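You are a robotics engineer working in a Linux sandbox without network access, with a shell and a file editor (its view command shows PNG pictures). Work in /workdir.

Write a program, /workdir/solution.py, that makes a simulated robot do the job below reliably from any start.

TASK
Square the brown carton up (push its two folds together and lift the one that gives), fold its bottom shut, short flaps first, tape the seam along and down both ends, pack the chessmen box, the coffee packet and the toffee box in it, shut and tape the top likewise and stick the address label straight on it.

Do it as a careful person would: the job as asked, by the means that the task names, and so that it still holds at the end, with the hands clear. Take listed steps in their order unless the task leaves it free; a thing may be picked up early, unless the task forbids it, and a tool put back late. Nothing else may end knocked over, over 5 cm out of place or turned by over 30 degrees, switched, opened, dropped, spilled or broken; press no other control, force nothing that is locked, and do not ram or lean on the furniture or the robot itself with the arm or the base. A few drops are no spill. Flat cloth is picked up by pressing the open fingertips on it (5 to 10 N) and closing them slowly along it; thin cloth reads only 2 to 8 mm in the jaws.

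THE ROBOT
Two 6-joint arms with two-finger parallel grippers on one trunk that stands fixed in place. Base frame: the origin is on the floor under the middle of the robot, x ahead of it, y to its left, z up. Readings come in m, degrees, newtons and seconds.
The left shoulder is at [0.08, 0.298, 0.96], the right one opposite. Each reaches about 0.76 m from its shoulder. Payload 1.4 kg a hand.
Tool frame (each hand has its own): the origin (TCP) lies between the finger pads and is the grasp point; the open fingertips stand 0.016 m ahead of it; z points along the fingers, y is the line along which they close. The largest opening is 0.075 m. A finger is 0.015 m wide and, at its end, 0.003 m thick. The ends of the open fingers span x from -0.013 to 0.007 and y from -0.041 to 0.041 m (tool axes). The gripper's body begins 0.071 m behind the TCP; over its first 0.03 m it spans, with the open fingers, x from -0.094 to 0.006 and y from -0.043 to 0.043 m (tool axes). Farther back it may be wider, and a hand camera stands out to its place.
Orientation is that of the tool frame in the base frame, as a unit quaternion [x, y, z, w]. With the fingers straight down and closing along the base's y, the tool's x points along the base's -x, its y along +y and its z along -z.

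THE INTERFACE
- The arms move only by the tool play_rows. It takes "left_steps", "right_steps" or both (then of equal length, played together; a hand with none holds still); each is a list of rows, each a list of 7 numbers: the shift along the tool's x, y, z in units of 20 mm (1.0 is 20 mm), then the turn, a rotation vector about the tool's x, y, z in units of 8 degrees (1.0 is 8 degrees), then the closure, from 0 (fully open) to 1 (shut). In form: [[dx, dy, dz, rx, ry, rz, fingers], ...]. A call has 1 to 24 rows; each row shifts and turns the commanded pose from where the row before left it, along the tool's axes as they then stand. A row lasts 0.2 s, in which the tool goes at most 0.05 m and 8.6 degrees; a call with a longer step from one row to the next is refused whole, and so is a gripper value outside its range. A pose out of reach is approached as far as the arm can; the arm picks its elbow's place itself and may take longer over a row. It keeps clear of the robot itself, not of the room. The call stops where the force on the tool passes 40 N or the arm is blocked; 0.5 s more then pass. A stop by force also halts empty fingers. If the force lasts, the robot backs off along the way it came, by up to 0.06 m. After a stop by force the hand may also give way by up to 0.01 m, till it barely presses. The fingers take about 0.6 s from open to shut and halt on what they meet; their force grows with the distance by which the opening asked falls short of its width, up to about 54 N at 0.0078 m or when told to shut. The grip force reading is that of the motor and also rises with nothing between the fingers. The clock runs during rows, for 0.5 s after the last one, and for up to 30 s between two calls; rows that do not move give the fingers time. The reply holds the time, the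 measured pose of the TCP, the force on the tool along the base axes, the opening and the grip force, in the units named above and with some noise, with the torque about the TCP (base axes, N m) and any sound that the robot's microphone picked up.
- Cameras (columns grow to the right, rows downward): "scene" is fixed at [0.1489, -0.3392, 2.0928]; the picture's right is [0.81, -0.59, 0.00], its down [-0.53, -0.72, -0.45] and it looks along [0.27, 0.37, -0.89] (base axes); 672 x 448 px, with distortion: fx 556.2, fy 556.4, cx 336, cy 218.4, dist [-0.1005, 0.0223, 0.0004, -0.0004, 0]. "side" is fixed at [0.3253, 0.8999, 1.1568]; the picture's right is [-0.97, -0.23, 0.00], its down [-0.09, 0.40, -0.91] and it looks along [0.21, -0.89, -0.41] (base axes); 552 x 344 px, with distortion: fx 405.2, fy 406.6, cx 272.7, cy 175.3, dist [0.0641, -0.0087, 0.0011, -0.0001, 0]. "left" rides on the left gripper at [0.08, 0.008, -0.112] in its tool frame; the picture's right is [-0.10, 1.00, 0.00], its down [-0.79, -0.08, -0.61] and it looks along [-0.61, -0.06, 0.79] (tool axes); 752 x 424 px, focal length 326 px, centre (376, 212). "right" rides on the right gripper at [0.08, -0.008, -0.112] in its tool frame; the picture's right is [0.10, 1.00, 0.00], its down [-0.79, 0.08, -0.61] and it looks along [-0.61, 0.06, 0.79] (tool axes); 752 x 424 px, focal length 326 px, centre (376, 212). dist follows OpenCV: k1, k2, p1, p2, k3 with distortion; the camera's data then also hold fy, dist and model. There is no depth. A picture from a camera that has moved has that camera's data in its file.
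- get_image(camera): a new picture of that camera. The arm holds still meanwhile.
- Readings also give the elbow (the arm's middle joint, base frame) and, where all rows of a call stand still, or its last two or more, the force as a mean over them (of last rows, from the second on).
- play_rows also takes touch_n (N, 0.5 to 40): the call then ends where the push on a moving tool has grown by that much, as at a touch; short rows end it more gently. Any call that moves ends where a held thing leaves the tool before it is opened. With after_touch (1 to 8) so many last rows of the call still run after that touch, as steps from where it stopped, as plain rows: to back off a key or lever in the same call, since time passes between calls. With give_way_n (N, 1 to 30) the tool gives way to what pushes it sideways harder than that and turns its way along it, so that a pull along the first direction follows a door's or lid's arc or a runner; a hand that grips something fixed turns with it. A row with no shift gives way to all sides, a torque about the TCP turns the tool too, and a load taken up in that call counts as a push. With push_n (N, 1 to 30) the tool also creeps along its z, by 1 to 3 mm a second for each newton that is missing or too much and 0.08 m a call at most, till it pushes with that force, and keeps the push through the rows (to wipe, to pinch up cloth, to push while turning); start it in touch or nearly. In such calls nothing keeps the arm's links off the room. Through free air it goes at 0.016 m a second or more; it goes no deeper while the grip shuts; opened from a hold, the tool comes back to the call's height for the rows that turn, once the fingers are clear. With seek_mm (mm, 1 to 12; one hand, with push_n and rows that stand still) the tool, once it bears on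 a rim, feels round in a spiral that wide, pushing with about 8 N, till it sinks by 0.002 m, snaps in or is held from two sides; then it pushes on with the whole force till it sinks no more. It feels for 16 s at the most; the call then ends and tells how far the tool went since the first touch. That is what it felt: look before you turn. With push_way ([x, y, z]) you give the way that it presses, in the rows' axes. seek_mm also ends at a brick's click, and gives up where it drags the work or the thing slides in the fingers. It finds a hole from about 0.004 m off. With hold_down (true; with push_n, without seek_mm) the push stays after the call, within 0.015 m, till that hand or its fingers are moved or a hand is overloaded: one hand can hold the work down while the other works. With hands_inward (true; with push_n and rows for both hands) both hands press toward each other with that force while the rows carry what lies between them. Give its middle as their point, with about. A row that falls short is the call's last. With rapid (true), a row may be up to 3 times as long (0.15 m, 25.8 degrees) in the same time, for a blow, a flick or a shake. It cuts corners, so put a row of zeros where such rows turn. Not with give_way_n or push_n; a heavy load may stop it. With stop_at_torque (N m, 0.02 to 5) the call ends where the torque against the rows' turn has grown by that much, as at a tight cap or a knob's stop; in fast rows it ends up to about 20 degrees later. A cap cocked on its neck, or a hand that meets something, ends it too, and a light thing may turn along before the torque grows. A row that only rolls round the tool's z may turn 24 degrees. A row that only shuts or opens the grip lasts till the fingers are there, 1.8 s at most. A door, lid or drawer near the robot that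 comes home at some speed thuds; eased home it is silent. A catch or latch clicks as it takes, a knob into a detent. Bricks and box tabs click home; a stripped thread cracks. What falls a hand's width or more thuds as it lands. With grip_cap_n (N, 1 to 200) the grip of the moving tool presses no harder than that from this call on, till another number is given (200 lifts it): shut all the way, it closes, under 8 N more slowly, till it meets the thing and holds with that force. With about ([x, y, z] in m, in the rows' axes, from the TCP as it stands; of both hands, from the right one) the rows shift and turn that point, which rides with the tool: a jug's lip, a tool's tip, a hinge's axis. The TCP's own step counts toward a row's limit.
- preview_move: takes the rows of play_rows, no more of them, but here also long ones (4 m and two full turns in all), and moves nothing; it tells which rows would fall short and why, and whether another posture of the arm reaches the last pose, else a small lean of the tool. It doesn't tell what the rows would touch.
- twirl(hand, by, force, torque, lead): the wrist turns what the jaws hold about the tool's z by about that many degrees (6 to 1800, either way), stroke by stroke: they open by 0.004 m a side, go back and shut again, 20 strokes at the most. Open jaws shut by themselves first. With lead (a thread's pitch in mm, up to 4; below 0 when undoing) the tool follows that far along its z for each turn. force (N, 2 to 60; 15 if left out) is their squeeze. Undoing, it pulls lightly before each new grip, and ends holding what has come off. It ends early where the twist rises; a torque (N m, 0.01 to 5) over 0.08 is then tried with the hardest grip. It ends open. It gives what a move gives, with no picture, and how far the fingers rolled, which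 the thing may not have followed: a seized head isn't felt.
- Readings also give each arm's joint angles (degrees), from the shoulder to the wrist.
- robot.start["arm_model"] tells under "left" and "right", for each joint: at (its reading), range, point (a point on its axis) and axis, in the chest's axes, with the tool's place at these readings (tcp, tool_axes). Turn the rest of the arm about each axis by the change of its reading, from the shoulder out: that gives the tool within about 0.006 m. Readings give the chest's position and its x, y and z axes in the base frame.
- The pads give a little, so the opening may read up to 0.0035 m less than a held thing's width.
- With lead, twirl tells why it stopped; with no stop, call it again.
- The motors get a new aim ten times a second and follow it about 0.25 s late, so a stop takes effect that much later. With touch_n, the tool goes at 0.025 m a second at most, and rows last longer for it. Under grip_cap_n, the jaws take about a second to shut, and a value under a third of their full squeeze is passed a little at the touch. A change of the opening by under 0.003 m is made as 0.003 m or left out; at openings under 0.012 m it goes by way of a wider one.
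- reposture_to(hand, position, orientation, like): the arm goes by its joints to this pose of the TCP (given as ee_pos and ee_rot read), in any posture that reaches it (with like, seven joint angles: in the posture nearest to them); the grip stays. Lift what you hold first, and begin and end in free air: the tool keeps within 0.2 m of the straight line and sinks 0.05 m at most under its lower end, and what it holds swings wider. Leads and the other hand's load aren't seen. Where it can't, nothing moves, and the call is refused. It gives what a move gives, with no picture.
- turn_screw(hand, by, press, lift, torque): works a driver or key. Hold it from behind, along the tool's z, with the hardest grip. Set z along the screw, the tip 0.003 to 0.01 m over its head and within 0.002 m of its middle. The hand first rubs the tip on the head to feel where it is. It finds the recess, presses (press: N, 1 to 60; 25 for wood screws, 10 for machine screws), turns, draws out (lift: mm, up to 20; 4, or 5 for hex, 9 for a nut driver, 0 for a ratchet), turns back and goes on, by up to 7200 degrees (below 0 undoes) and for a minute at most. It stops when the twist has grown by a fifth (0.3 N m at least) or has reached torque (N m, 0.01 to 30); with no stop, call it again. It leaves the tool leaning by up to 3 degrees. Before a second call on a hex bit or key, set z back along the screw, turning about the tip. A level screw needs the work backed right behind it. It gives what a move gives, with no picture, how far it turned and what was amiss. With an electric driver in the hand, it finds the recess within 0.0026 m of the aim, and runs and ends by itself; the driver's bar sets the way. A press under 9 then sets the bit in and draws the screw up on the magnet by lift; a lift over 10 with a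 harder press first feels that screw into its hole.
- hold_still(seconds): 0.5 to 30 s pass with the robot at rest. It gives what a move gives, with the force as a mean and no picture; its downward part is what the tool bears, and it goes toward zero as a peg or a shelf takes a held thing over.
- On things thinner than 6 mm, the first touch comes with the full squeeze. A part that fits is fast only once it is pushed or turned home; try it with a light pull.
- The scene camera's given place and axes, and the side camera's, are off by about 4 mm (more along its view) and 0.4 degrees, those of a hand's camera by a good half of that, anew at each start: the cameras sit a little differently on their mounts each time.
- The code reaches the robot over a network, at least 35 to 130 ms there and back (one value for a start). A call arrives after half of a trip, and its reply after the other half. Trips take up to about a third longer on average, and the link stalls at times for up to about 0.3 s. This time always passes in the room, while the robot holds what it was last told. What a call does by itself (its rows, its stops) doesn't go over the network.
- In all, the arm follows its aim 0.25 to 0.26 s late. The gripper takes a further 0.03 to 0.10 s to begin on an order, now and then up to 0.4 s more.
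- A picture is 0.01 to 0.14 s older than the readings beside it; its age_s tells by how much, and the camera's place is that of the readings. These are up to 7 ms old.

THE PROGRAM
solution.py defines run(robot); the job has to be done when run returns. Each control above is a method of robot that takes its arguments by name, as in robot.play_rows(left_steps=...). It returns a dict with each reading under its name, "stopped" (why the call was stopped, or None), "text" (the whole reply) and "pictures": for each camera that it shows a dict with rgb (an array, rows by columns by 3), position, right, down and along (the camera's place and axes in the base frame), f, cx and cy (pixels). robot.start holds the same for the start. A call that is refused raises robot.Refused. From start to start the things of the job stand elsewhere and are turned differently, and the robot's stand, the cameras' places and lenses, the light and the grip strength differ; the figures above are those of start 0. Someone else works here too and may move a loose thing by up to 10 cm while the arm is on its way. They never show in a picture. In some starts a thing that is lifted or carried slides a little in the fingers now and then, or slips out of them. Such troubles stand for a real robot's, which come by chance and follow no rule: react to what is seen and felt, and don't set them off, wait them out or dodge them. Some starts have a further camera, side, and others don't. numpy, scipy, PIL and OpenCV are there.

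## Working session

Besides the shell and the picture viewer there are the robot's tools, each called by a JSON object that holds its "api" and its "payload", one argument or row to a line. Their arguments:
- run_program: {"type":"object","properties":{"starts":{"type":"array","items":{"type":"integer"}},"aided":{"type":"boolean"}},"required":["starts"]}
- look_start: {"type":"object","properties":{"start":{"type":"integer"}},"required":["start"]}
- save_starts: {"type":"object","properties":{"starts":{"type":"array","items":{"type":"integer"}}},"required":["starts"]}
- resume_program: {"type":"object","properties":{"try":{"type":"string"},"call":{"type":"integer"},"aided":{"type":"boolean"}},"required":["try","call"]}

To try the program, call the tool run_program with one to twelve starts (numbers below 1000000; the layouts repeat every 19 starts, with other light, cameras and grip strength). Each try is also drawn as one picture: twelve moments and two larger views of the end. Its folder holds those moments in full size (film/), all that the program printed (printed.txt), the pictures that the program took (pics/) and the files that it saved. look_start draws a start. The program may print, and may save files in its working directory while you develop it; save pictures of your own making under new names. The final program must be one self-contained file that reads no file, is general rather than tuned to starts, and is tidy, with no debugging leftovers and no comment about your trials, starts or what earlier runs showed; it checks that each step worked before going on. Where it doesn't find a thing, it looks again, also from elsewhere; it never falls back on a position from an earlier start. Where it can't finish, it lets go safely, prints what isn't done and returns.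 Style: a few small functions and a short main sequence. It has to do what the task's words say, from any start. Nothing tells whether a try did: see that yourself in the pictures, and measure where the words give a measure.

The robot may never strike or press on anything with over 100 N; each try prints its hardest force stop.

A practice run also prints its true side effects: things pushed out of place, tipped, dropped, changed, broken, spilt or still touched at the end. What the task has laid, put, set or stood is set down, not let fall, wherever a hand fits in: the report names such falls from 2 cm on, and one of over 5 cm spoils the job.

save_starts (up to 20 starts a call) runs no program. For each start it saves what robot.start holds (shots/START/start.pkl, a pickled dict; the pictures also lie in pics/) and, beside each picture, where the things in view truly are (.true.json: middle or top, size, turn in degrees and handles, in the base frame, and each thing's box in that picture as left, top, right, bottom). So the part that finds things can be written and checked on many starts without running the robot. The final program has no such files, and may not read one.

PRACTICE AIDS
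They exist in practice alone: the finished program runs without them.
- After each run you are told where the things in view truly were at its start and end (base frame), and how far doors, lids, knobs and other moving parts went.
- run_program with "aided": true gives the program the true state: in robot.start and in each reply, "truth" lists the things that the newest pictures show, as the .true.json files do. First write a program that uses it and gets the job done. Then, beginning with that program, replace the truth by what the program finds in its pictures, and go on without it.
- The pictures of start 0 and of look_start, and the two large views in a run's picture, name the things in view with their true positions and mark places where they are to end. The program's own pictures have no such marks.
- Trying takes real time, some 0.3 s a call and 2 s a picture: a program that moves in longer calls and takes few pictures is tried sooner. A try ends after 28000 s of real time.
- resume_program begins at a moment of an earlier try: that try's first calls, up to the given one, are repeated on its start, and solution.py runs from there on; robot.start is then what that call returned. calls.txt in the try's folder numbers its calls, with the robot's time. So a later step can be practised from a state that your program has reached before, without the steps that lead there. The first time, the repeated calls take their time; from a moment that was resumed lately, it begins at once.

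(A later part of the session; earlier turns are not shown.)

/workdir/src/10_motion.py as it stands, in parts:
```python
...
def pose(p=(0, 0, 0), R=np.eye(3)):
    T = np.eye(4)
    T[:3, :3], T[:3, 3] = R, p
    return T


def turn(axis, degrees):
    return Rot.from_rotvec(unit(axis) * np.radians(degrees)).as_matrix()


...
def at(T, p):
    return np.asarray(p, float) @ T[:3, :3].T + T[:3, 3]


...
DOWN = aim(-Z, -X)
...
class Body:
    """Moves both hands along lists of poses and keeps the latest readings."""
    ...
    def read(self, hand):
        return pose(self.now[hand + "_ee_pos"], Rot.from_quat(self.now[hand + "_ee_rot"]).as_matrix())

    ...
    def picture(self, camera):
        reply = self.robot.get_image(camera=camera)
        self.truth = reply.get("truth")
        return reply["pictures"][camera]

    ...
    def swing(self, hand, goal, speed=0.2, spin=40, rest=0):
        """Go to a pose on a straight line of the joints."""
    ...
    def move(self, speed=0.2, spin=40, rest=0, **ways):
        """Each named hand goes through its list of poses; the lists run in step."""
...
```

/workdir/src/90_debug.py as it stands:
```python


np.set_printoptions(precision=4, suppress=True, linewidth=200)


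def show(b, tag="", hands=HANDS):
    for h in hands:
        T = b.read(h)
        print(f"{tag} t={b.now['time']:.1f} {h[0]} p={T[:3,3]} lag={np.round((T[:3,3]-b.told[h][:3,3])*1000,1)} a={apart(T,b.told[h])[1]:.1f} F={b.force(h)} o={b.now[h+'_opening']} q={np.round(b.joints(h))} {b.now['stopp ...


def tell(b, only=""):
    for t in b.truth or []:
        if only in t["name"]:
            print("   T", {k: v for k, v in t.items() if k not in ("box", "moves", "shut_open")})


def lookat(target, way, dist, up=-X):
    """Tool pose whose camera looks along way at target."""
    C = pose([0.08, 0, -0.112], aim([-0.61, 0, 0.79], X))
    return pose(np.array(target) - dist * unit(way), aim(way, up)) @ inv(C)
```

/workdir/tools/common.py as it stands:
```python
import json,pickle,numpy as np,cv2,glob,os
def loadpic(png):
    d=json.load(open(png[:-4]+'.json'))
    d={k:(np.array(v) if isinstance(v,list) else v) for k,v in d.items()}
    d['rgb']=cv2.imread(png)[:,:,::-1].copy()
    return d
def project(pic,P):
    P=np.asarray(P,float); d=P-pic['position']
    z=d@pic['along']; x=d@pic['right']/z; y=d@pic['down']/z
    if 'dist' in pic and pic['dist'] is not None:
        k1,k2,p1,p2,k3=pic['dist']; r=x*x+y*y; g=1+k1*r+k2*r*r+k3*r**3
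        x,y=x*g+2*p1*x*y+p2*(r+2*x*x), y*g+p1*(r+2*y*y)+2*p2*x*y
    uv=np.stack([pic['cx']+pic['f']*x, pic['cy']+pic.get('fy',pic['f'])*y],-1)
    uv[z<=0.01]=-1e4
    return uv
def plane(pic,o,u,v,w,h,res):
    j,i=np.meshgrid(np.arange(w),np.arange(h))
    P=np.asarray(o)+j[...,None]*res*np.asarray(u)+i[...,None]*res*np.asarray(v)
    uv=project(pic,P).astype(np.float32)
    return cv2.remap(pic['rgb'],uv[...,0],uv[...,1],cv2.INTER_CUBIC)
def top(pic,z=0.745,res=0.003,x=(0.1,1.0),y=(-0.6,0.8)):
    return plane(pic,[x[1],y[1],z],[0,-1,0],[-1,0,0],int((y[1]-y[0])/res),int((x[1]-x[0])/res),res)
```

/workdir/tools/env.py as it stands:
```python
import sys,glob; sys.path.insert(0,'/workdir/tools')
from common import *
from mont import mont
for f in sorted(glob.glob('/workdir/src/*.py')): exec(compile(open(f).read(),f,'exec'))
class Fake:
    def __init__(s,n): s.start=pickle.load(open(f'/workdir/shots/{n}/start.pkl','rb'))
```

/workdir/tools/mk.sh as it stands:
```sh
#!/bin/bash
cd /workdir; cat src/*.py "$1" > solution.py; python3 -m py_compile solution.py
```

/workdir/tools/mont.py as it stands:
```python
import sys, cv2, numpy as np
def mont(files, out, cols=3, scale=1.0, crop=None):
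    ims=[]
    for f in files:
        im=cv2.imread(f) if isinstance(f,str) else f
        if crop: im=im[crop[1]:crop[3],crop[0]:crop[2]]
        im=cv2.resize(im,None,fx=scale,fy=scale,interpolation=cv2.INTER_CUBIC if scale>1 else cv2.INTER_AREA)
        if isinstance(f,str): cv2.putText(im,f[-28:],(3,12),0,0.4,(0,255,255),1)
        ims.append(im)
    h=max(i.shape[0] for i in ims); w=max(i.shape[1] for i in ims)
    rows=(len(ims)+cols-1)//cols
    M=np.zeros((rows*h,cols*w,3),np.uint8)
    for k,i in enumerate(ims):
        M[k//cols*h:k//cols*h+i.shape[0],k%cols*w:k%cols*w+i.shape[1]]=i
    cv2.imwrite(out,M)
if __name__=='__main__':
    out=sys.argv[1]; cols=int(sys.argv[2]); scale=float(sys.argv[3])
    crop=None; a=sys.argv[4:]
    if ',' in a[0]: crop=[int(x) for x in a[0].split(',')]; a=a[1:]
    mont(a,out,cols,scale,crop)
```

{"api": "run_program", "payload": {
  "starts": [16]
}}

```text
start 16: the program ran to its end; ended at 57 s after 49 calls; force stops 0; side effects: none; picture: runs/003_start16/film.png
truly, at the start (base frame, m): brown carton middle [0.425, 0.19, 0.742], turned -90.0 degrees; chessmen box middle [0.528, -0.234, 0.761], turned 90.0 degrees; brown carton inside top [0.38, 0.19, 0.818], turned -90.0 degrees; coffee packet middle [0.655, -0.317, 0.76], turned -19.0 degrees; toffee box middle [0.601, 0.009, 0.757], turned 64.0 degrees; address label middle [0.355, -0.255, 0.815], turned -90.0 degrees; brown carton front bottom flap middle [0.336, 0.19, 0.742], turned to 0.0 degrees (shut 90.0, open 0.0); brown carton back bottom flap middle [0.336, 0.04, 0.751], turned to 0.0 degrees (shut 90.0, open 0.0); brown carton left bottom flap middle [0.34, 0.225, 0.748], turned to 0.0 degrees (shut 90.0, open 0.0); brown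 carton right bottom flap middle [0.34, 0.005, 0.744], turned to -0.0 degrees (shut 90.0, open 0.0); brown carton back wall middle [0.425, 0.04, 0.751], turned to 178.0 degrees (shut 90.0, open 0.0); brown carton left wall middle [0.425, 0.225, 0.748], turned to 2.0 degrees (shut 90.0, open 0.0); brown carton right wall middle [0.425, 0.005, 0.744], turned to 2.0 degrees (shut 90.0, open 0.0); brown carton front top flap middle [0.514, 0.19, 0.742], turned to 0.0 degrees (shut 90.0, open 0.0); brown carton back top flap middle [0.514, 0.04, 0.751], turned to 0.0 degrees (shut 90.0, open 0.0); brown carton left top flap middle [0.51, 0.225, 0.748], turned to 0.0 degrees (shut 90.0, open 0.0)
truly, at the end (base frame, m): brown carton middle [0.425, 0.19, 0.742], turned -90.0 degrees; chessmen box middle [0.528, -0.234, 0.761], turned 90.0 degrees; brown carton inside top [0.38, 0.19, 0.818], turned -90.0 degrees; coffee packet middle [0.655, -0.317, 0.76], turned -19.0 degrees; toffee box middle [0.601, 0.009, 0.757], turned 64.0 degrees; address label middle [0.355, -0.255, 0.815], turned -90.0 degrees; brown carton left bottom flap middle [0.34, 0.225, 0.748], turned to 0.0 degrees (shut 90.0, open 0.0); brown carton front bottom flap middle [0.336, 0.19, 0.742], turned to 0.0 degrees (shut 90.0, open 0.0); brown carton left wall middle [0.425, 0.225, 0.748], turned to 2.0 degrees (shut 90.0, open 0.0); brown carton left top flap middle [0.51, 0.225, 0.748], turned to 0.0 degrees (shut 90.0, open 0.0); red tape gun middle [0.504, 0.439, 0.769], turned 10.0 degrees; brown carton front top flap middle [0.514, 0.19, 0.742], turned to 0.0 degrees (shut 90.0, open 0.0); label feeder middle [0.381, -0.255, 0.777], turned -90.0 degrees; brown carton back bottom flap middle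 [0.336, 0.04, 0.751], turned to 0.0 degrees (shut 90.0, open 0.0); brown carton back wall middle [0.425, 0.04, 0.751], turned to 178.0 degrees (shut 90.0, open 0.0); brown carton right bottom flap middle [0.34, 0.005, 0.744], turned to -0.0 degrees (shut 90.0, open 0.0)
truly, parts that move: brown carton front bottom flap turns from 90 (shut) to 0 (open) degrees: 0 at the start, 0 to 0 on the way, 0 at the end; brown carton back bottom flap turns from 90 (shut) to 0 (open) degrees: 0 at the start, 0 to 0 on the way, 0 at the end; brown carton left bottom flap turns from 90 (shut) to 0 (open) degrees: 0 at the start, 0 to 0 on the way, 0 at the end; brown carton right bottom flap turns from 90 (shut) to 0 (open) degrees: -0 at the start, -0 to -0 on the way, -0 at the end; brown carton back wall turns from 90 (shut) to 0 (open) degrees: 178 at the start, 178 to 178 on the way, 178 at the end; brown carton left wall turns from 90 (shut) to 0 (open) degrees: 2 at the start, 2 to 2 on the way, 2 at the end; brown carton right wall turns from 90 (shut) to 0 (open) degrees: 2 at the start, 2 to 2 on the way, 2 at the end; brown carton front top flap turns from 90 (shut) to 0 (open) degrees: 0 at the start, 0 to 0 on the way, 0 at the end
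_joint angles: [-10.0, 26.1, 0.0, 130.7, 23.3, 90.0, -9.8]
left_elbow: [0.194, 0.323, 1.197]
right_ee_pos: [0.2669, -0.4563, 0.9963]
right_ee_rot: [0.002, 1.0, -0.005, -0.001]
right_ft_force: [0.2, -0.2, -0.5]
right_torque: [0.04, -0.01, 0.02]
right_opening: 0.0749
right_gripper_force: 0.0
right_joint angles: [-31.6, 5.0, 0.0, 95.7, 79.1, 90.5, -31.4]
right_elbow: [0.096, -0.3221, 1.2232]
left joints allow a turn about the tool's z of: [110.0, -130.0]
chest position: [0.0001, -0.0, 0.9599]
chest axes: [[1.0, 0.0, 0.0], [0.0, 1.0, 0.0], [0.0, 0.0, 1.0]]
stopped in row 8 (left hand): the force on the tool changed by as much as was asked; the commanded pose now lies on the row's line, as far along as the tool got
press t=44.5 l p=[0.2991 0.3494 0.755 ] lag=[0.3 0.2 2.5] a=0.2 F=[-1.8 -0.3 10. ] o=0.0 q=[-10.  26. 131.  23.  90. -10.] 
press t=45.3 l p=[0.2986 0.3498 0.7543] lag=[-0.2  0.6  4.8] a=0.3 F=[-0.1 -0.4 21.8] o=0.0 q=[-10.  26. 130.  23.  90. -10.] 
press t=46.1 l p=[0.296  0.3492 0.7534] lag=[-2.8  0.   6.9] a=1.0 F=[ 1.7  0.4 26.7] o=0.0 q=[-10.  27. 130.  24.  90. -10.] 
press t=46.9 l p=[0.2945 0.3487 0.7513] lag=[-4.3 -0.5  7.8] a=1.5 F=[ 0.5  0.8 30.2] o=0.0 q=[-10.  27. 130.  24.  90. -10.] 
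press t=47.7 l p=[0.2939 0.3491 0.7504] lag=[-4.9 -0.1  9.9] a=1.7 F=[ 1.7 -0.9 38. ] o=0.0 q=[-10.  28. 130.  24.  90. -10.] 
stay t=48.9 l p=[0.2938 0.3491 0.7504] lag=[-5.  -0.1  9.9] a=1.7 F=[ 1.5 -0.2 37.6] o=0.0 q=[-10.  28. 130.  24.  90. -10.] 
stay t=50.1 l p=[0.2938 0.3491 0.7504] lag=[-5.  -0.1  9.9] a=1.7 F=[ 1.9  0.6 36.3] o=0.0 q=[-10.  28. 130.  24.  90. -10.] 
stay t=51.3 l p=[0.2938 0.3491 0.7504] lag=[-5.  -0.1  9.9] a=1.7 F=[ 2.1  0.2 36.7] o=0.0 q=[-10.  28. 130.  24.  90. -10.] 
hold t=53.9 l p=[0.2938 0.3491 0.7504] lag=[-5.  -0.1  9.9] a=1.7 F=[ 2.2  0.8 37.9] o=0.0 q=[-10.  28. 130.  24.  90. -10.] 
other t=54.7 l p=[0.2938 0.3491 0.7504] lag=[-5.  -0.1  9.9] a=1.7 F=[ 1.4 -0.1 37.9] o=0.0 q=[-10.  28. 130.  24.  90. -10.] 
other t=54.7 r p=[ 0.2674 -0.4564  0.9661] lag=[ 0.4 -0.2 -0.2] a=0.1 F=[-0.4 -0.2  2.8] o=0.0749 q=[-32.   5. 102.  72.  90. -32.] 
other t=55.5 l p=[0.2938 0.3491 0.7504] lag=[-5.  -0.1  9.9] a=1.7 F=[ 2.  -0.7 37.5] o=0.0 q=[-10.  28. 130.  24.  90. -10.] 
other t=55.5 r p=[ 0.2678 -0.4565  0.9372] lag=[ 0.8 -0.3  0.9] a=0.1 F=[-0.1 -0.9  1.8] o=0.0749 q=[-32.   6. 108.  66.  90. -32.] 
up t=56.5 l p=[0.2989 0.3498 0.7989] lag=[ 0.1  0.6 -1.6] a=0.2 F=[-0.9 -0.8 -2.2] o=0.0 q=[-10.  18. 128.  34.  90. -10.]
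```

```bash
cd /workdir; head -32 runs/003*/printed.txt | cut -c1-220;  python3 tools/mont.py v/a.png 2 1.25 $(ls runs/003*/pics/*left.png | tail -7 | head -6)
```

```text
start t=0.0 l p=[0.3066 0.1308 0.9558] lag=[0. 0. 0.] a=0.0 F=[0.4 0.4 0.2] o=0.0749 q=[30. 14. 94. 72. 90. 30.] 
start t=0.0 r p=[ 0.267  -0.4562  0.9963] lag=[0. 0. 0.] a=0.0 F=[1.1 0.  0.9] o=0.0749 q=[-32.   5.  96.  79.  90. -31.] 
(array([ -1.9875,  57.7461,  51.9041,  66.1209, 107.3671,  76.0645]), np.float64(21.879070826027927))
v t=5.2 l p=[0.5606 0.3261 0.829 ] lag=[-0.6 -0.1 -0.4] a=0.6 F=[2.2 0.3 1.2] o=0.0749 q=[ -2.  58.  51.  67. 107.  76.] 
(array([ -2.0257,  50.1575,  75.4414,  37.539 , 114.0915,  53.3951]), np.float64(50.46100921591572))
v t=9.0 l p=[0.5595 0.3532 0.7984] lag=[-0.4 -0.1  0.7] a=0.4 F=[ 3.  -0.4  2. ] o=0.0749 q=[ -2.  50.  76.  37. 114.  54.] 
(array([ -1.6272,  39.5489,  92.4824,  41.7137, 115.5067,  75.6858]), np.float64(42.3141561015336))
v t=12.7 l p=[0.4845 0.3444 0.8023] lag=[-0.5 -0.8  0.6] a=0.2 F=[-0.8  0.3  1.3] o=0.0749 q=[ -2.  39.  93.  42. 115.  76.] 
(array([ -5.9538,  61.9728,  44.1034,  94.7844, 107.6916,   0.5497]), np.float64(-6.784363898585013))
v t=17.8 l p=[0.4657 0.3933 0.8552] lag=[-0.4  0.6 -0.4] a=0.2 F=[-3.3 -0.7 -1.1] o=0.0749 q=[ -6.  62.  44.  86. 108.   1.] 
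(array([-28.1405,  57.8422,  51.5302,  67.8035,  67.6756, -82.581 ]), np.float64(20.19645570432401))
v t=23.4 l p=[0.5113 0.5165 0.8313] lag=[-1.3  0.3 -0.1] a=0.5 F=[ 4.   3.1 -0.1] o=0.0749 q=[-28.  58.  52.  68.  68. -82.] 
(array([-37.2364,  44.1997,  78.6928,  58.2021,  63.8723, -92.4896]), np.float64(25.51044937259482))
v t=27.1 l p=[0.4289 0.5388 0.824 ] lag=[-1.6 -0.4  0.2] a=0.3 F=[-1.1 -0.6  1. ] o=0.0749 q=[-37.  44.  79.  58.  64. -92.] 
d t=37.6 l p=[0.2997 0.3497 0.8802] lag=[-0.3 -0.3  0.2] a=0.3 F=[ 0.6 -0.7  2.3] o=0.0 q=[-10.   8. 119.  53.  90. -10.] 
d t=38.3 l p=[0.2994 0.3497 0.8608] lag=[-0.6 -0.3  0.8] a=0.3 F=[-0.2 -0.3  0.7] o=0.0 q=[-10.  10. 122.  48.  90. -10.] 
d t=39.2 l p=[0.2995 0.3499 0.8403] lag=[-0.5 -0.1  0.3] a=0.3 F=[ 0.2 -0.1  1.4] o=0.0 q=[-10.  12. 124.  43.  90. -10.] 
d t=40.0 l p=[0.2993 0.3498 0.8199] lag=[-0.7 -0.2 -0.1] a=0.3 F=[-0.2  0.4  1.6] o=0.0 q=[-10.  15. 127.  38.  90. -10.] 
d t=40.8 l p=[0.299  0.3495 0.8005] lag=[-1.  -0.5  0.5] a=0.3 F=[-0.2  0.1  2.4] o=0.0 q=[-10.  18. 128.  34.  90. -10.] 
d t=41.5 l p=[0.3005 0.3493 0.7799] lag=[ 0.5 -0.7 -0.1] a=0.2 F=[-0.4 -0.2  2.5] o=0.0 q=[-10.  22. 129.  29.  90. -10.] 
   STOP stopped in row 8 (left hand): the force on the tool changed by as much as was asked; the commanded pose now lies on the row's line, as far along as the tool got
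touch t=43.8 l p=[0.2988 0.3492 0.7555] lag=[0. 0. 0.] a=0.0 F=[2.9 1.6 1. ] o=0.0 q=[-10.  26. 131.  23.  90. -10.] stopped in row 8 (left hand): the force on the tool changed by as much as was asked; the commanded pose
time: 43.8
left_ee_pos: [0.2988, 0.3492, 0.7555]
left_ee_rot: [-0.001, 1.0, -0.001, -0.001]
left_ft_force: [2.9, 1.6, 1.0]
left_torque: [-0.04, 0.04, 0.04]
left_opening: 0.0
left_gripper_force: 36.2
left_joint angles: [-10.0, 26.1, 0.0, 130.7, 23.3, 90.0, -9.8]
left_elbow: [0.194, 0.323, 1.197]
right_ee_pos: [0.2669, -0.4563, 0.9963]
```

View /workdir/v/a.png

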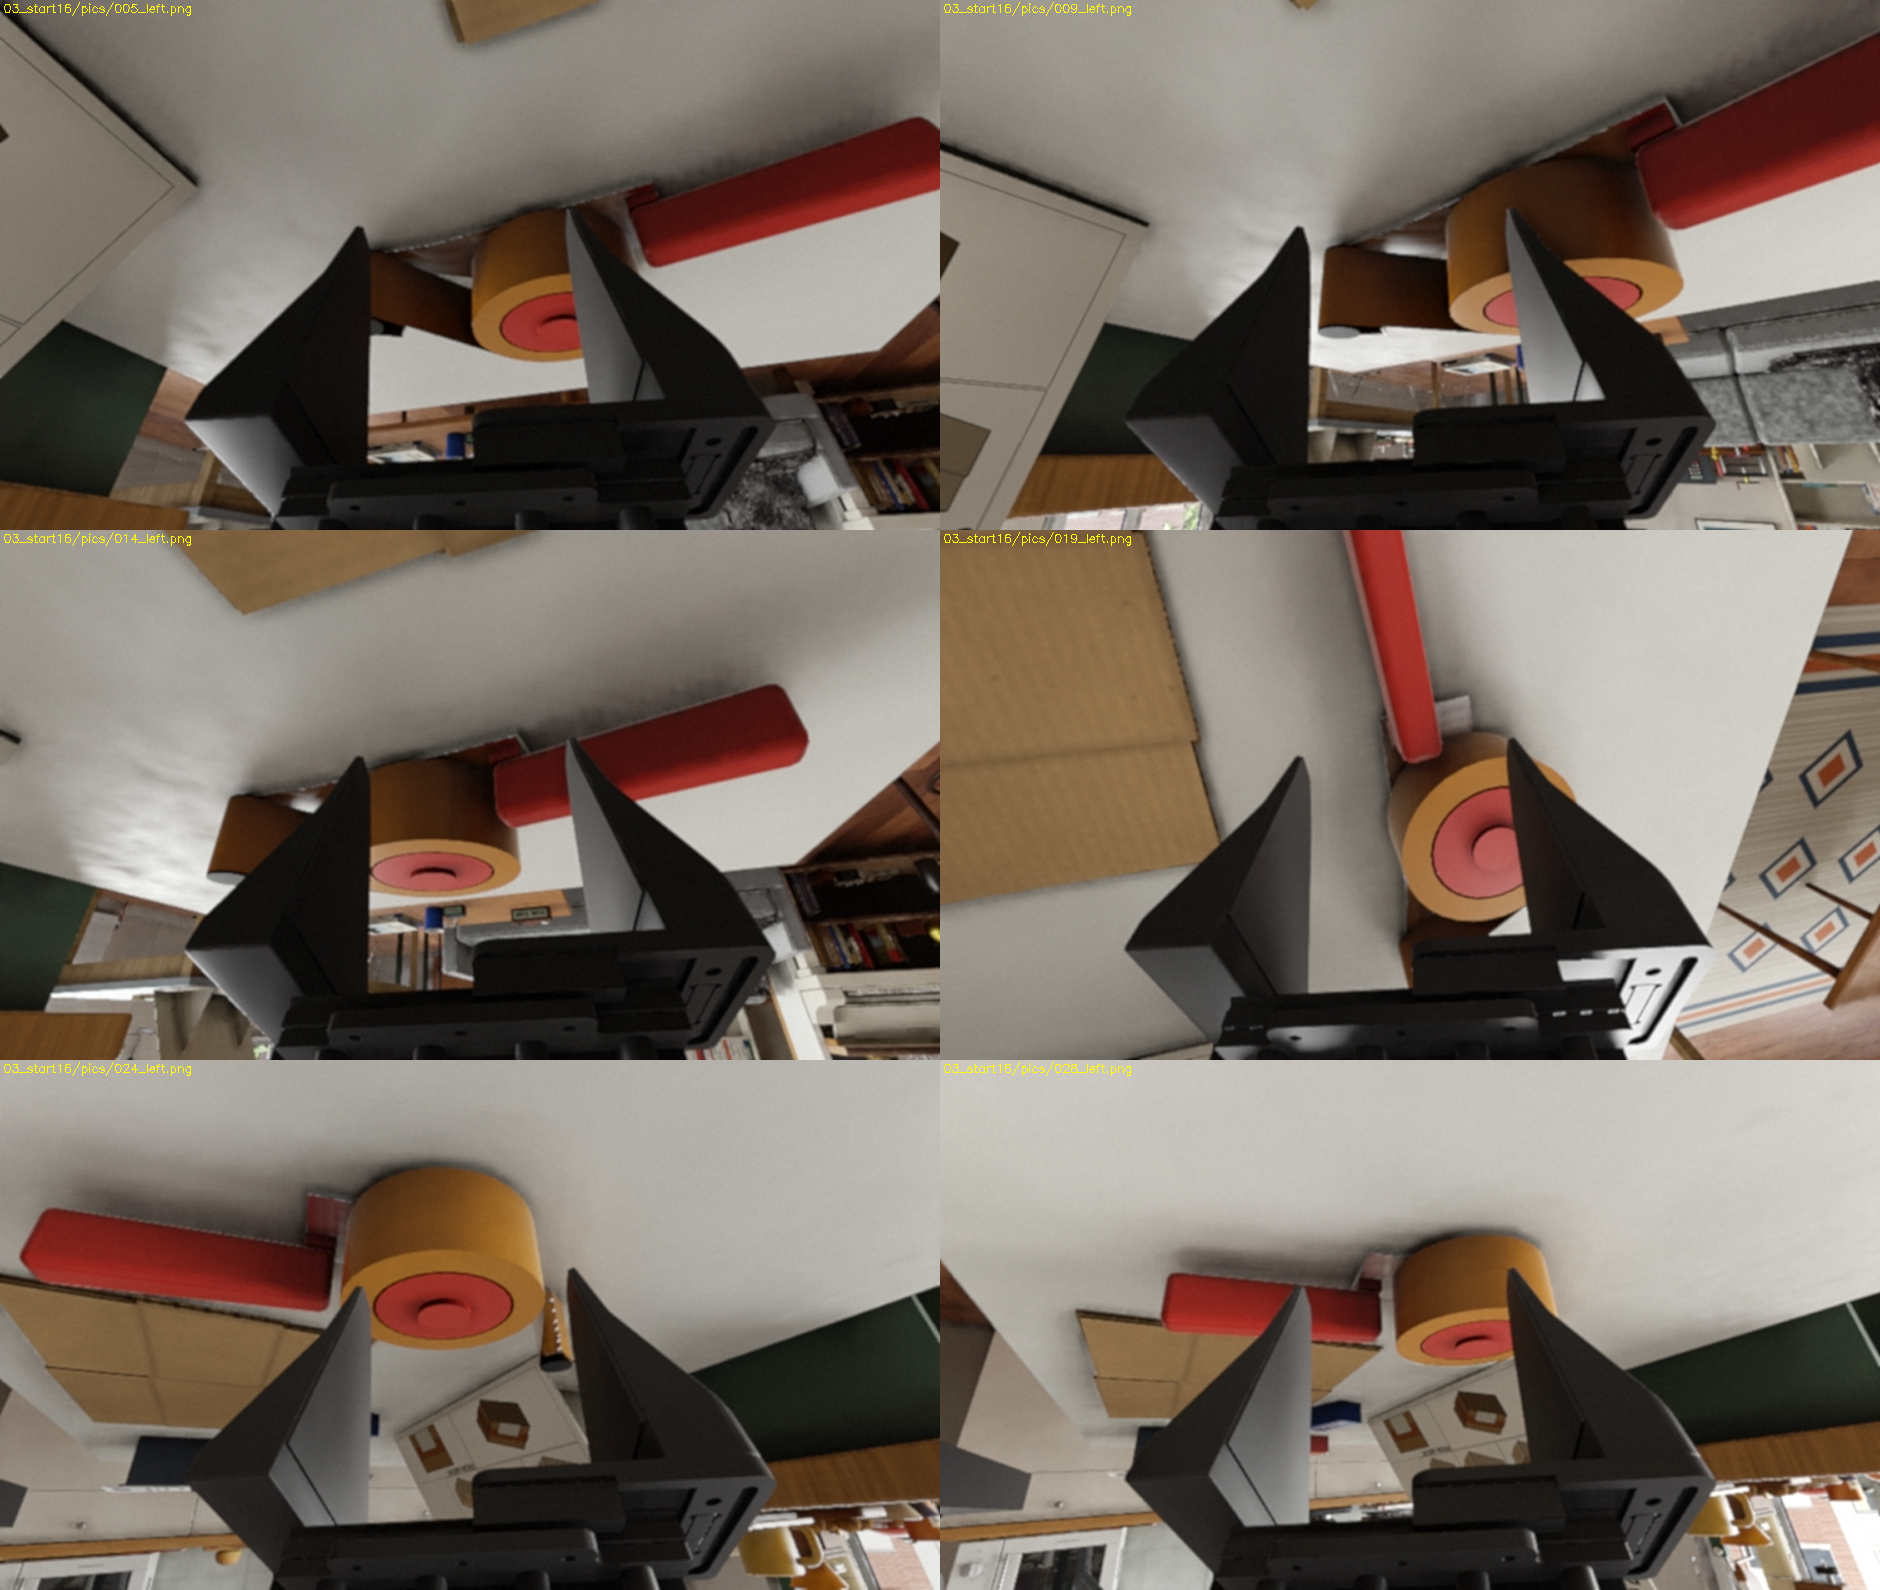

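```bash
cd /workdir; python3 - <<'E'
exec(open('/workdir/tools/env.py').read())
def cr(f,c,s,rot=False):
    im=cv2.imread(f)[c[1]:c[3],c[0]:c[2]]
    im=cv2.resize(im,None,fx=s,fy=s,interpolation=cv2.INTER_CUBIC)
    im=(255*(im/255.)**0.65).astype(np.uint8)
    return im[::-1,::-1].copy() if rot else im
p=loadpic('runs/002_start16/pics/002_left.png')
fs=sorted(glob.glob('runs/003*/pics/*left.png'))
ims=[cr('runs/002_start16/pics/002_left.png',[360,170,480,290],5),cr('runs/003_start16/pics/024_left.png',[400,170,490,260],6.6),
 top(pickle.load(open('shots/1/start.pkl','rb'))['pictures']['scene'],0.79,0.0006,(0.2,0.56),(0.3,0.66))[:,:,::-1],
 cr(fs[-1],[50,0,650,424],1,True),cr('runs/002_start16/pics/019_right.png',[180,30,580,330],1.5),cr('runs/002_start16/pics/021_right.png',[230,80,530,300],2,True)]
mont(ims,'v/a.png',3)
E
```

```text
(no output)
```

View /workdir/v/a.png

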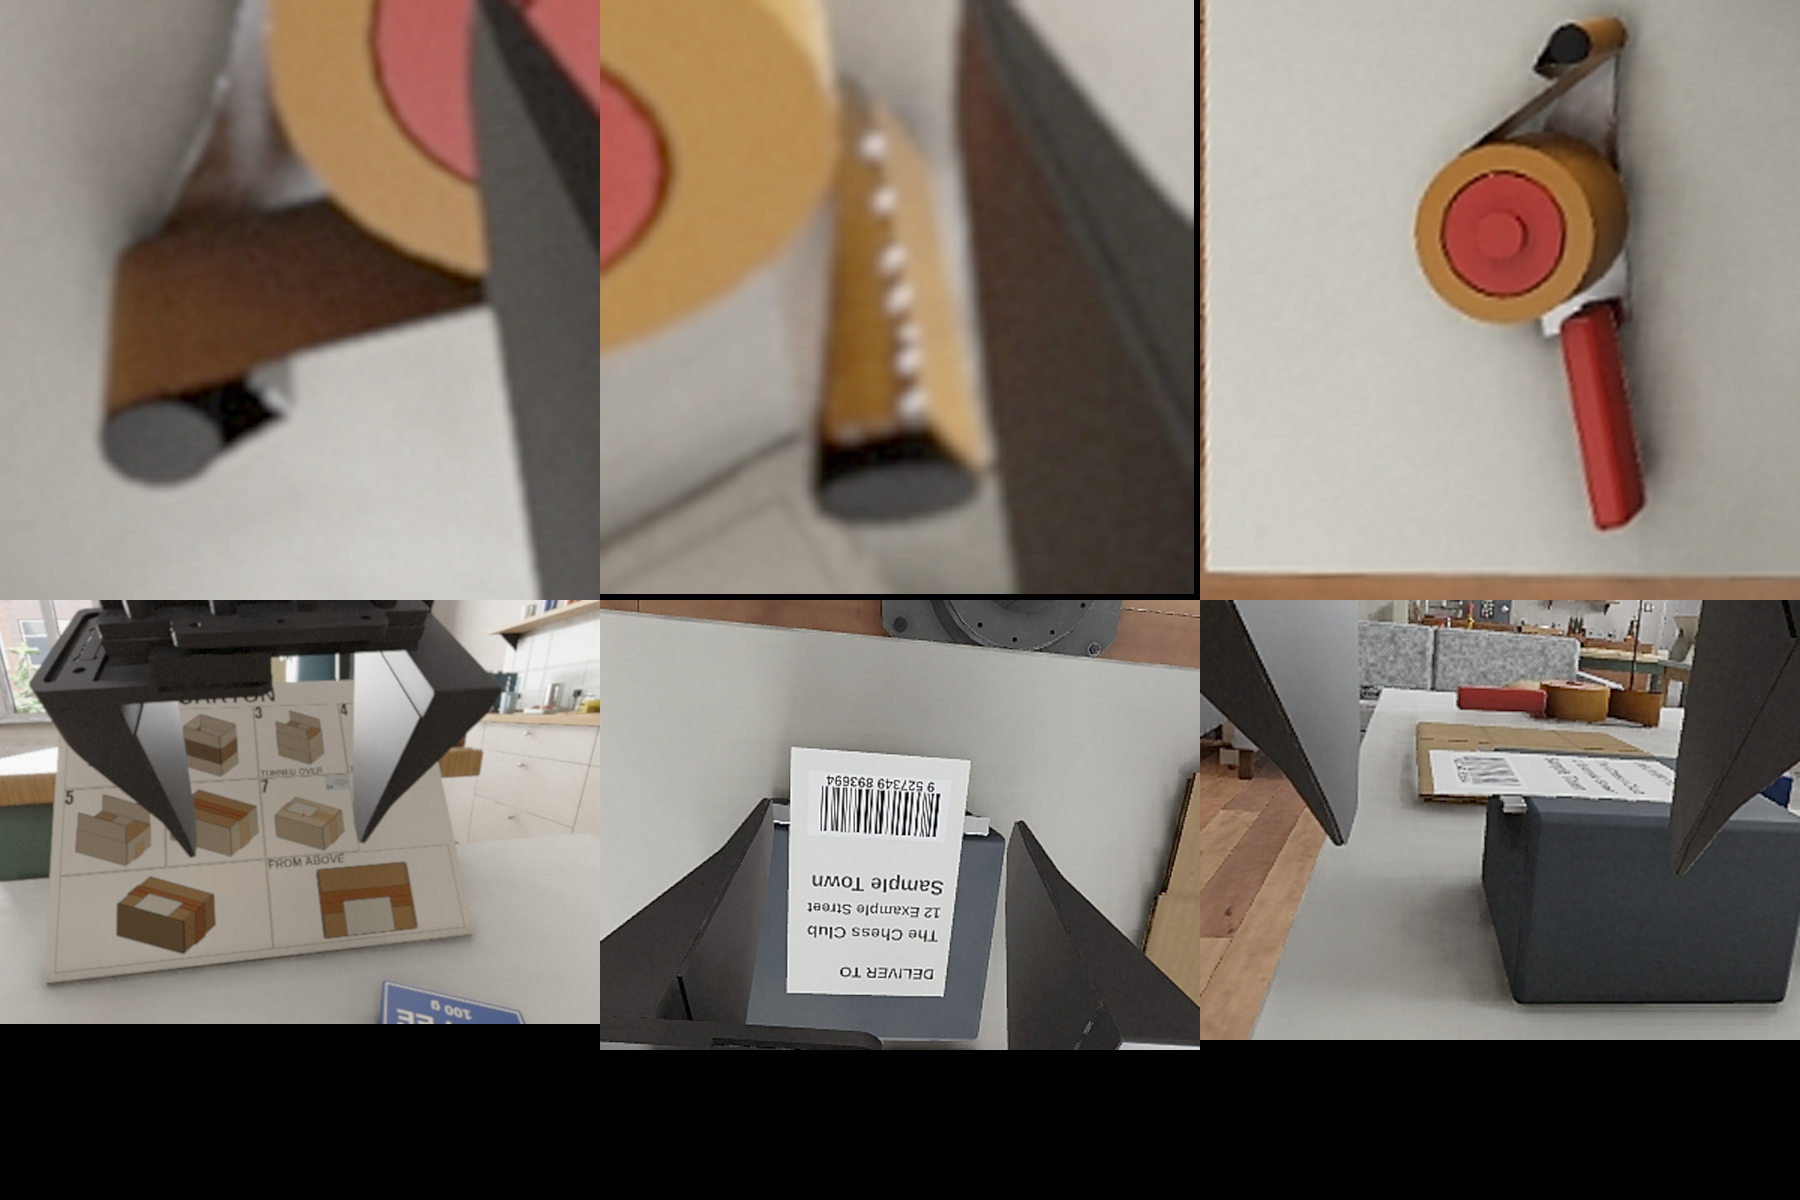

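```bash
cd /workdir; cat >> tools/env.py <<'E'
def truth0(s):
    T={}
    for c in ['scene','left','right','side']:
        for t in json.load(open(f'/workdir/shots/{s}/pics/000_{c}.true.json'))['things']: T[t['name']]=t
    return T
def line(im,pic,P,col=(0,255,0),closed=True,s=1):
    P=np.array(P); 
    if closed: P=np.vstack([P,P[:1]])
    for a,c in zip(P,P[1:]):
        uv=project(pic,np.linspace(a,c,12))
        for u,v in zip(uv,uv[1:]):
            if abs(u).max()<3000 and abs(v).max()<3000: cv2.line(im,tuple((((u+.5)*s-.5)*16).astype(int)),tuple((((v+.5)*s-.5)*16).astype(int)),col,1,cv2.LINE_AA,4)
def rect(t,z=None):
    T=pose(t['centre'],turn(Z,t['yaw'])); a,c,h=np.array(t['size'])/2
    return at(T,[[a,c,h],[-a,c,h],[-a,-c,h],[a,-c,h]])
E
python3 - <<'E'
exec(open('/workdir/tools/env.py').read())
ims=[]
for s in (0,1,9,11):
    st=Fake(s).start; T=truth0(s)
    for c in ('scene','left','right'):
        pic=st['pictures'][c]; im=pic['rgb'][:,:,::-1].copy()
        for n in ('chessmen box','coffee packet','toffee box','address label'): line(im,pic,rect(T[n]))
        C=pose(T['brown carton']['centre'],turn(Z,T['brown carton']['yaw']))
        line(im,pic,at(C,[[-.11,-.125,.005],[.26,-.125,.007],[.26,.125,.007],[-.11,.125,.005]]))
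        ims.append(im)
mont(ims,'v/a.png',3,0.88)
E
```

```text
(no output)
```

View /workdir/v/a.png

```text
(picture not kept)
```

```bash
cd /workdir; cat >> src/90_debug.py <<'E'


def state(b, tag="", cams=("scene",)):
    T = {}
    for c in cams:
        b.picture(c)
        T.update({t["name"]: t for t in b.truth or []})
    if not cams:
        T.update({t["name"]: t for t in b.now.get("truth") or []})
    short = lambda n: "".join(w[0] for w in n.split()[2:])
    c = T.get("brown carton", {})
    print(f"{tag} t={b.now['time']:.0f} C={c.get('centre')} y={c.get('yaw')} t={c.get('tilt')}", " ".join(f"{short(n)}={t['now']:.0f}" for n, t in sorted(T.items(), key=lambda a: short(a[0])[::-1]) if "now" in t))
    return T
E
cat > exp/e2.py <<'E'
def tip(p,R): return pose(np.array(p)-0.016*R[:,2],R)
def run(robot):
    b=Body(robot)
    b.swing('left',lookat((0.42,0.0,0.95),(0.1,-1,-0.3),0.33,-Z))
    for yaw,cl in ((0,0),(90,0),(90,1)):
        b.closure['right']=cl
        b.swing('right',pose((0.42,0.0,0.83),turn(Z,yaw)@DOWN),rest=2); b.picture('left'); show(b)
    b.closure.update(left=1,right=1)
    b.swing('left',tip((0.425,0.32,0.8),DOWN)); b.swing('right',tip((0.425,-0.09,0.8),DOWN))
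    b.move(left=tip((0.425,0.32,0.76),DOWN),right=tip((0.425,-0.09,0.76),DOWN))
    zs={}
    for h,y in (('left',0.32),('right',-0.09)):
        b.move(**{h:tip((0.425,y,0.73),DOWN)},touch_n=5,speed=0.02); show(b,'touch',[h]); zs[h]=b.read(h)[2,3]-0.016+0.001
    def poses(th,sq=0):
        a=np.radians(th); tl=np.clip(th-55,0,65)
        return dict(left=tip((0.425,0.304,zs['left']+0.004*tl/60),turn(X,-tl)@DOWN), right=tip((0.425,0.08-0.154*np.cos(a)+sq,zs['right']+0.15*np.sin(a)-0.02*min(th/90,1)),DOWN))
    b.move(**poses(0),speed=0.03); show(b,'0'); state(b,'0',())
    for th in (0,4,10,20,35,50,70,90):
        b.move(**poses(th,0.003),speed=0.05); show(b,str(th)); state(b,str(th),()); state(b,str(th),('side',))
    b.move(right=pose((0,-0.05,0))@b.told['right'],speed=0.05); state(b,'rel',('side',))
    b.move(right=pose((0,-0.1,0))@b.told['right'],speed=0.05); state(b,'rel',('side',))
    robot.hold_still(seconds=10); state(b,'rel',('side','scene'))
E
tools/mk.sh exp/e2.py
```

```text
(no output)
```

{"api": "run_program", "payload": {
  "starts": [16],
  "aided": true
}}

```text
start 16: the program ran to its end; ended at 50 s after 36 calls; force stops 0; side effects: none; picture: runs/004_start16/film.png
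truly, at the start (base frame, m): brown carton middle [0.425, 0.19, 0.742], turned -90.0 degrees; chessmen box middle [0.528, -0.234, 0.761], turned 90.0 degrees; brown carton inside top [0.38, 0.19, 0.818], turned -90.0 degrees; coffee packet middle [0.655, -0.317, 0.76], turned -19.0 degrees; toffee box middle [0.601, 0.009, 0.757], turned 64.0 degrees; address label middle [0.355, -0.255, 0.815], turned -90.0 degrees; brown carton front bottom flap middle [0.336, 0.19, 0.742], turned to 0.0 degrees (shut 90.0, open 0.0); brown carton back bottom flap middle [0.336, 0.04, 0.751], turned to 0.0 degrees (shut 90.0, open 0.0); brown carton left bottom flap middle [0.34, 0.225, 0.748], turned to 0.0 degrees (shut 90.0, open 0.0); brown carton right bottom flap middle [0.34, 0.005, 0.744], turned to -0.0 degrees (shut 90.0, open 0.0); brown carton back wall middle [0.425, 0.04, 0.751], turned to 178.0 degrees (shut 90.0, open 0.0); brown carton left wall middle [0.425, 0.225, 0.748], turned to 2.0 degrees (shut 90.0, open 0.0); brown carton right wall middle [0.425, 0.005, 0.744], turned to 2.0 degrees (shut 90.0, open 0.0); brown carton front top flap middle [0.514, 0.19, 0.742], turned to 0.0 degrees (shut 90.0, open 0.0); brown carton back top flap middle [0.514, 0.04, 0.751], turned to 0.0 degrees (shut 90.0, open 0.0); brown carton left top flap middle [0.51, 0.225, 0.748], turned to 0.0 degrees (shut 90.0, open 0.0)
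truly, at the end (base frame, m): brown carton middle [0.425, 0.19, 0.742], turned -90.0 degrees; chessmen box middle [0.528, -0.234, 0.761], turned 90.0 degrees; brown carton inside top [0.38, 0.19, 0.818], turned -90.0 degrees; coffee packet middle [0.655, -0.317, 0.76], turned -19.0 degrees; toffee box middle [0.601, 0.009, 0.757], turned 64.0 degrees; address label middle [0.355, -0.255, 0.815], turned -90.0 degrees; brown carton left wall middle [0.425, 0.225, 0.748], turned to 2.0 degrees (shut 90.0, open 0.0); brown carton left top flap middle [0.51, 0.225, 0.748], turned to 0.0 degrees (shut 90.0, open 0.0); brown carton left bottom flap middle [0.34, 0.225, 0.748], turned to 0.0 degrees (shut 90.0, open 0.0); brown carton front top flap middle [0.514, 0.19, 0.742], turned to 0.0 degrees (shut 90.0, open 0.0); brown carton front bottom flap middle [0.336, 0.19, 0.742], turned to 0.0 degrees (shut 90.0, open 0.0); label feeder middle [0.381, -0.255, 0.777], turned -90.0 degrees; red tape gun middle [0.504, 0.439, 0.769], turned 10.0 degrees; brown carton right wall middle [0.425, 0.005, 0.744], turned to 2.0 degrees (shut 90.0, open 0.0); brown carton right bottom flap middle [0.34, 0.005, 0.744], turned to -0.0 degrees (shut 90.0, open 0.0); brown carton right top flap middle [0.51, 0.005, 0.744], turned to -0.0 degrees (shut 90.0, open 0.0)
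truly, parts that move: brown carton front bottom flap turns from 90 (shut) to 0 (open) degrees: 0 at the start, 0 to 0 on the way, 0 at the end; brown carton back bottom flap turns from 90 (shut) to 0 (open) degrees: 0 at the start, 0 to 0 on the way, 0 at the end; brown carton left bottom flap turns from 90 (shut) to 0 (open) degrees: 0 at the start, 0 to 0 on the way, 0 at the end; brown carton right bottom flap turns from 90 (shut) to 0 (open) degrees: -0 at the start, -0 to -0 on the way, -0 at the end; brown carton back wall turns from 90 (shut) to 0 (open) degrees: 178 at the start, 178 to 178 on the way, 178 at the end; brown carton left wall turns from 90 (shut) to 0 (open) degrees: 2 at the start, 2 to 2 on the way, 2 at the end; brown carton right wall turns from 90 (shut) to 0 (open) degrees: 2 at the start, 2 to 2 on the way, 2 at the end; brown carton front top flap turns from 90 (shut) to 0 (open) degrees: 0 at the start, 0 to 0 on the way, 0 at the end
btf=0 ftf=0 ltf=0 rtf=-0 bw=178 lw=2 rw=2
20 t=29 C=[0.425, 0.19, 0.742] y=-90.0 t=0 fbf=0 lbf=0 rbf=-0 btf=0 ftf=0 ltf=0 rtf=-0 bw=178 lw=2 rw=2
35 t=30.9 l p=[0.4249 0.3055 0.7558] lag=[-0.1  1.5 -0.2] a=0.7 F=[-1.8 -0.1 -0.4] o=0.0 q=[-1. 45. 96. 39. 90. -1.] 
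35 t=30.9 r p=[ 0.4248 -0.0434  0.8387] lag=[-0.2 -0.3  1.5] a=0.3 F=[-7.8 -5.  -0.5] o=0.0 q=[32. 54. 59. 67. 90. 32.] 
35 t=31 C=[0.425, 0.19, 0.742] y=-90.0 t=0 fbf=0 lbf=0 rbf=-0 btf=0 ftf=0 ltf=0 rtf=-0 bw=178 lw=2 rw=2
35 t=31 C=[0.425, 0.19, 0.742] y=-90.0 t=0 fbf=0 lbf=0 rbf=-0 btf=0 ftf=0 ltf=0 rtf=-0 bw=178 lw=2 rw=2
50 t=32.3 l p=[0.4249 0.3055 0.7558] lag=[-0.1  1.5 -0.2] a=0.7 F=[-0.4  0.   0.1] o=0.0 q=[-1. 45. 96. 39. 90. -1.] 
50 t=32.3 r p=[ 0.425  -0.0161  0.8647] lag=[ 0.  -0.1  2. ] a=0.3 F=[-6.6 -5.4 -0.5] o=0.0 q=[35. 58. 44. 77. 90. 35.] 
50 t=32 C=[0.425, 0.19, 0.742] y=-90.0 t=0 fbf=0 lbf=0 rbf=-0 btf=0 ftf=0 ltf=0 rtf=-0 bw=178 lw=2 rw=2
50 t=32 C=[0.425, 0.19, 0.742] y=-90.0 t=0 fbf=0 lbf=0 rbf=-0 btf=0 ftf=0 ltf=0 rtf=-0 bw=178 lw=2 rw=2
   STOP right hand out of reach, approached as far as the arm can: row 4 (row 4: joint 4 at its end (1 is at the shoulder); short by 0.008 m and 0.0 degrees)
70 t=33.8 l p=[0.425  0.3071 0.7569] lag=[0. 0. 0.] a=0.0 F=[-3.2 -1.1  1.6] o=0.0 q=[-5. 46. 95. 40. 80. -5.] 
70 t=33.8 r p=[0.4272 0.0106 0.8759] lag=[0. 0. 0.] a=0.0 F=[-1.9 -2.3 -0.4] o=0.0 q=[37. 68. 23. 88. 90. 37.] 
70 t=34 C=[0.425, 0.19, 0.742] y=-90.0 t=0 fbf=0 lbf=0 rbf=-0 btf=0 ftf=0 ltf=0 rtf=-0 bw=178 lw=2 rw=2
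70 t=34 C=[0.425, 0.19, 0.742] y=-90.0 t=0 fbf=0 lbf=0 rbf=-0 btf=0 ftf=0 ltf=0 rtf=-0 bw=178 lw=2 rw=2
   STOP right hand out of reach, approached as far as the arm can: row 1 (row 1: joint 4 at its end (1 is at the shoulder); short by 0.007 m and 0.0 degrees)
90 t=34.7 l p=[0.4254 0.3079 0.7562] lag=[0. 0. 0.] a=0.0 F=[-4.6 -0.3  1.8] o=0.0 q=[-6. 46. 94. 41. 77. -6.] 
90 t=34.7 r p=[0.4234 0.0102 0.8741] lag=[0. 0. 0.] a=0.0 F=[2.9 3.1 1.2] o=0.0 q=[37. 67. 25. 87. 90. 37.] 
90 t=35 C=[0.425, 0.19, 0.742] y=-90.0 t=0 bbf=0 fbf=0 lbf=0 rbf=-0 ftf=0 ltf=0 rtf=-0 bw=178 lw=2 rw=2
90 t=35 C=[0.425, 0.19, 0.742] y=-90.0 t=0 bbf=0 fbf=0 lbf=0 rbf=-0 ftf=0 ltf=0 rtf=-0 bw=178 lw=2 rw=2
rel t=36 C=[0.425, 0.19, 0.742] y=-90.0 t=0 fbf=0 lbf=0 rbf=-0 ftf=0 ltf=0 rtf=-0 bw=178 lw=2 rw=2
rel t=39 C=[0.425, 0.19, 0.742] y=-90.0 t=0 fbf=0 lbf=0 rbf=-0 ftf=0 ltf=0 rtf=-0 lw=2 rw=2
rel t=39 C=[0.425, 0.19, 0.742] y=-90.0 t=0 fbf=0 lbf=0 rbf=-0 ftf=0 ltf=0 rtf=-0 lw=2 rw=2
```

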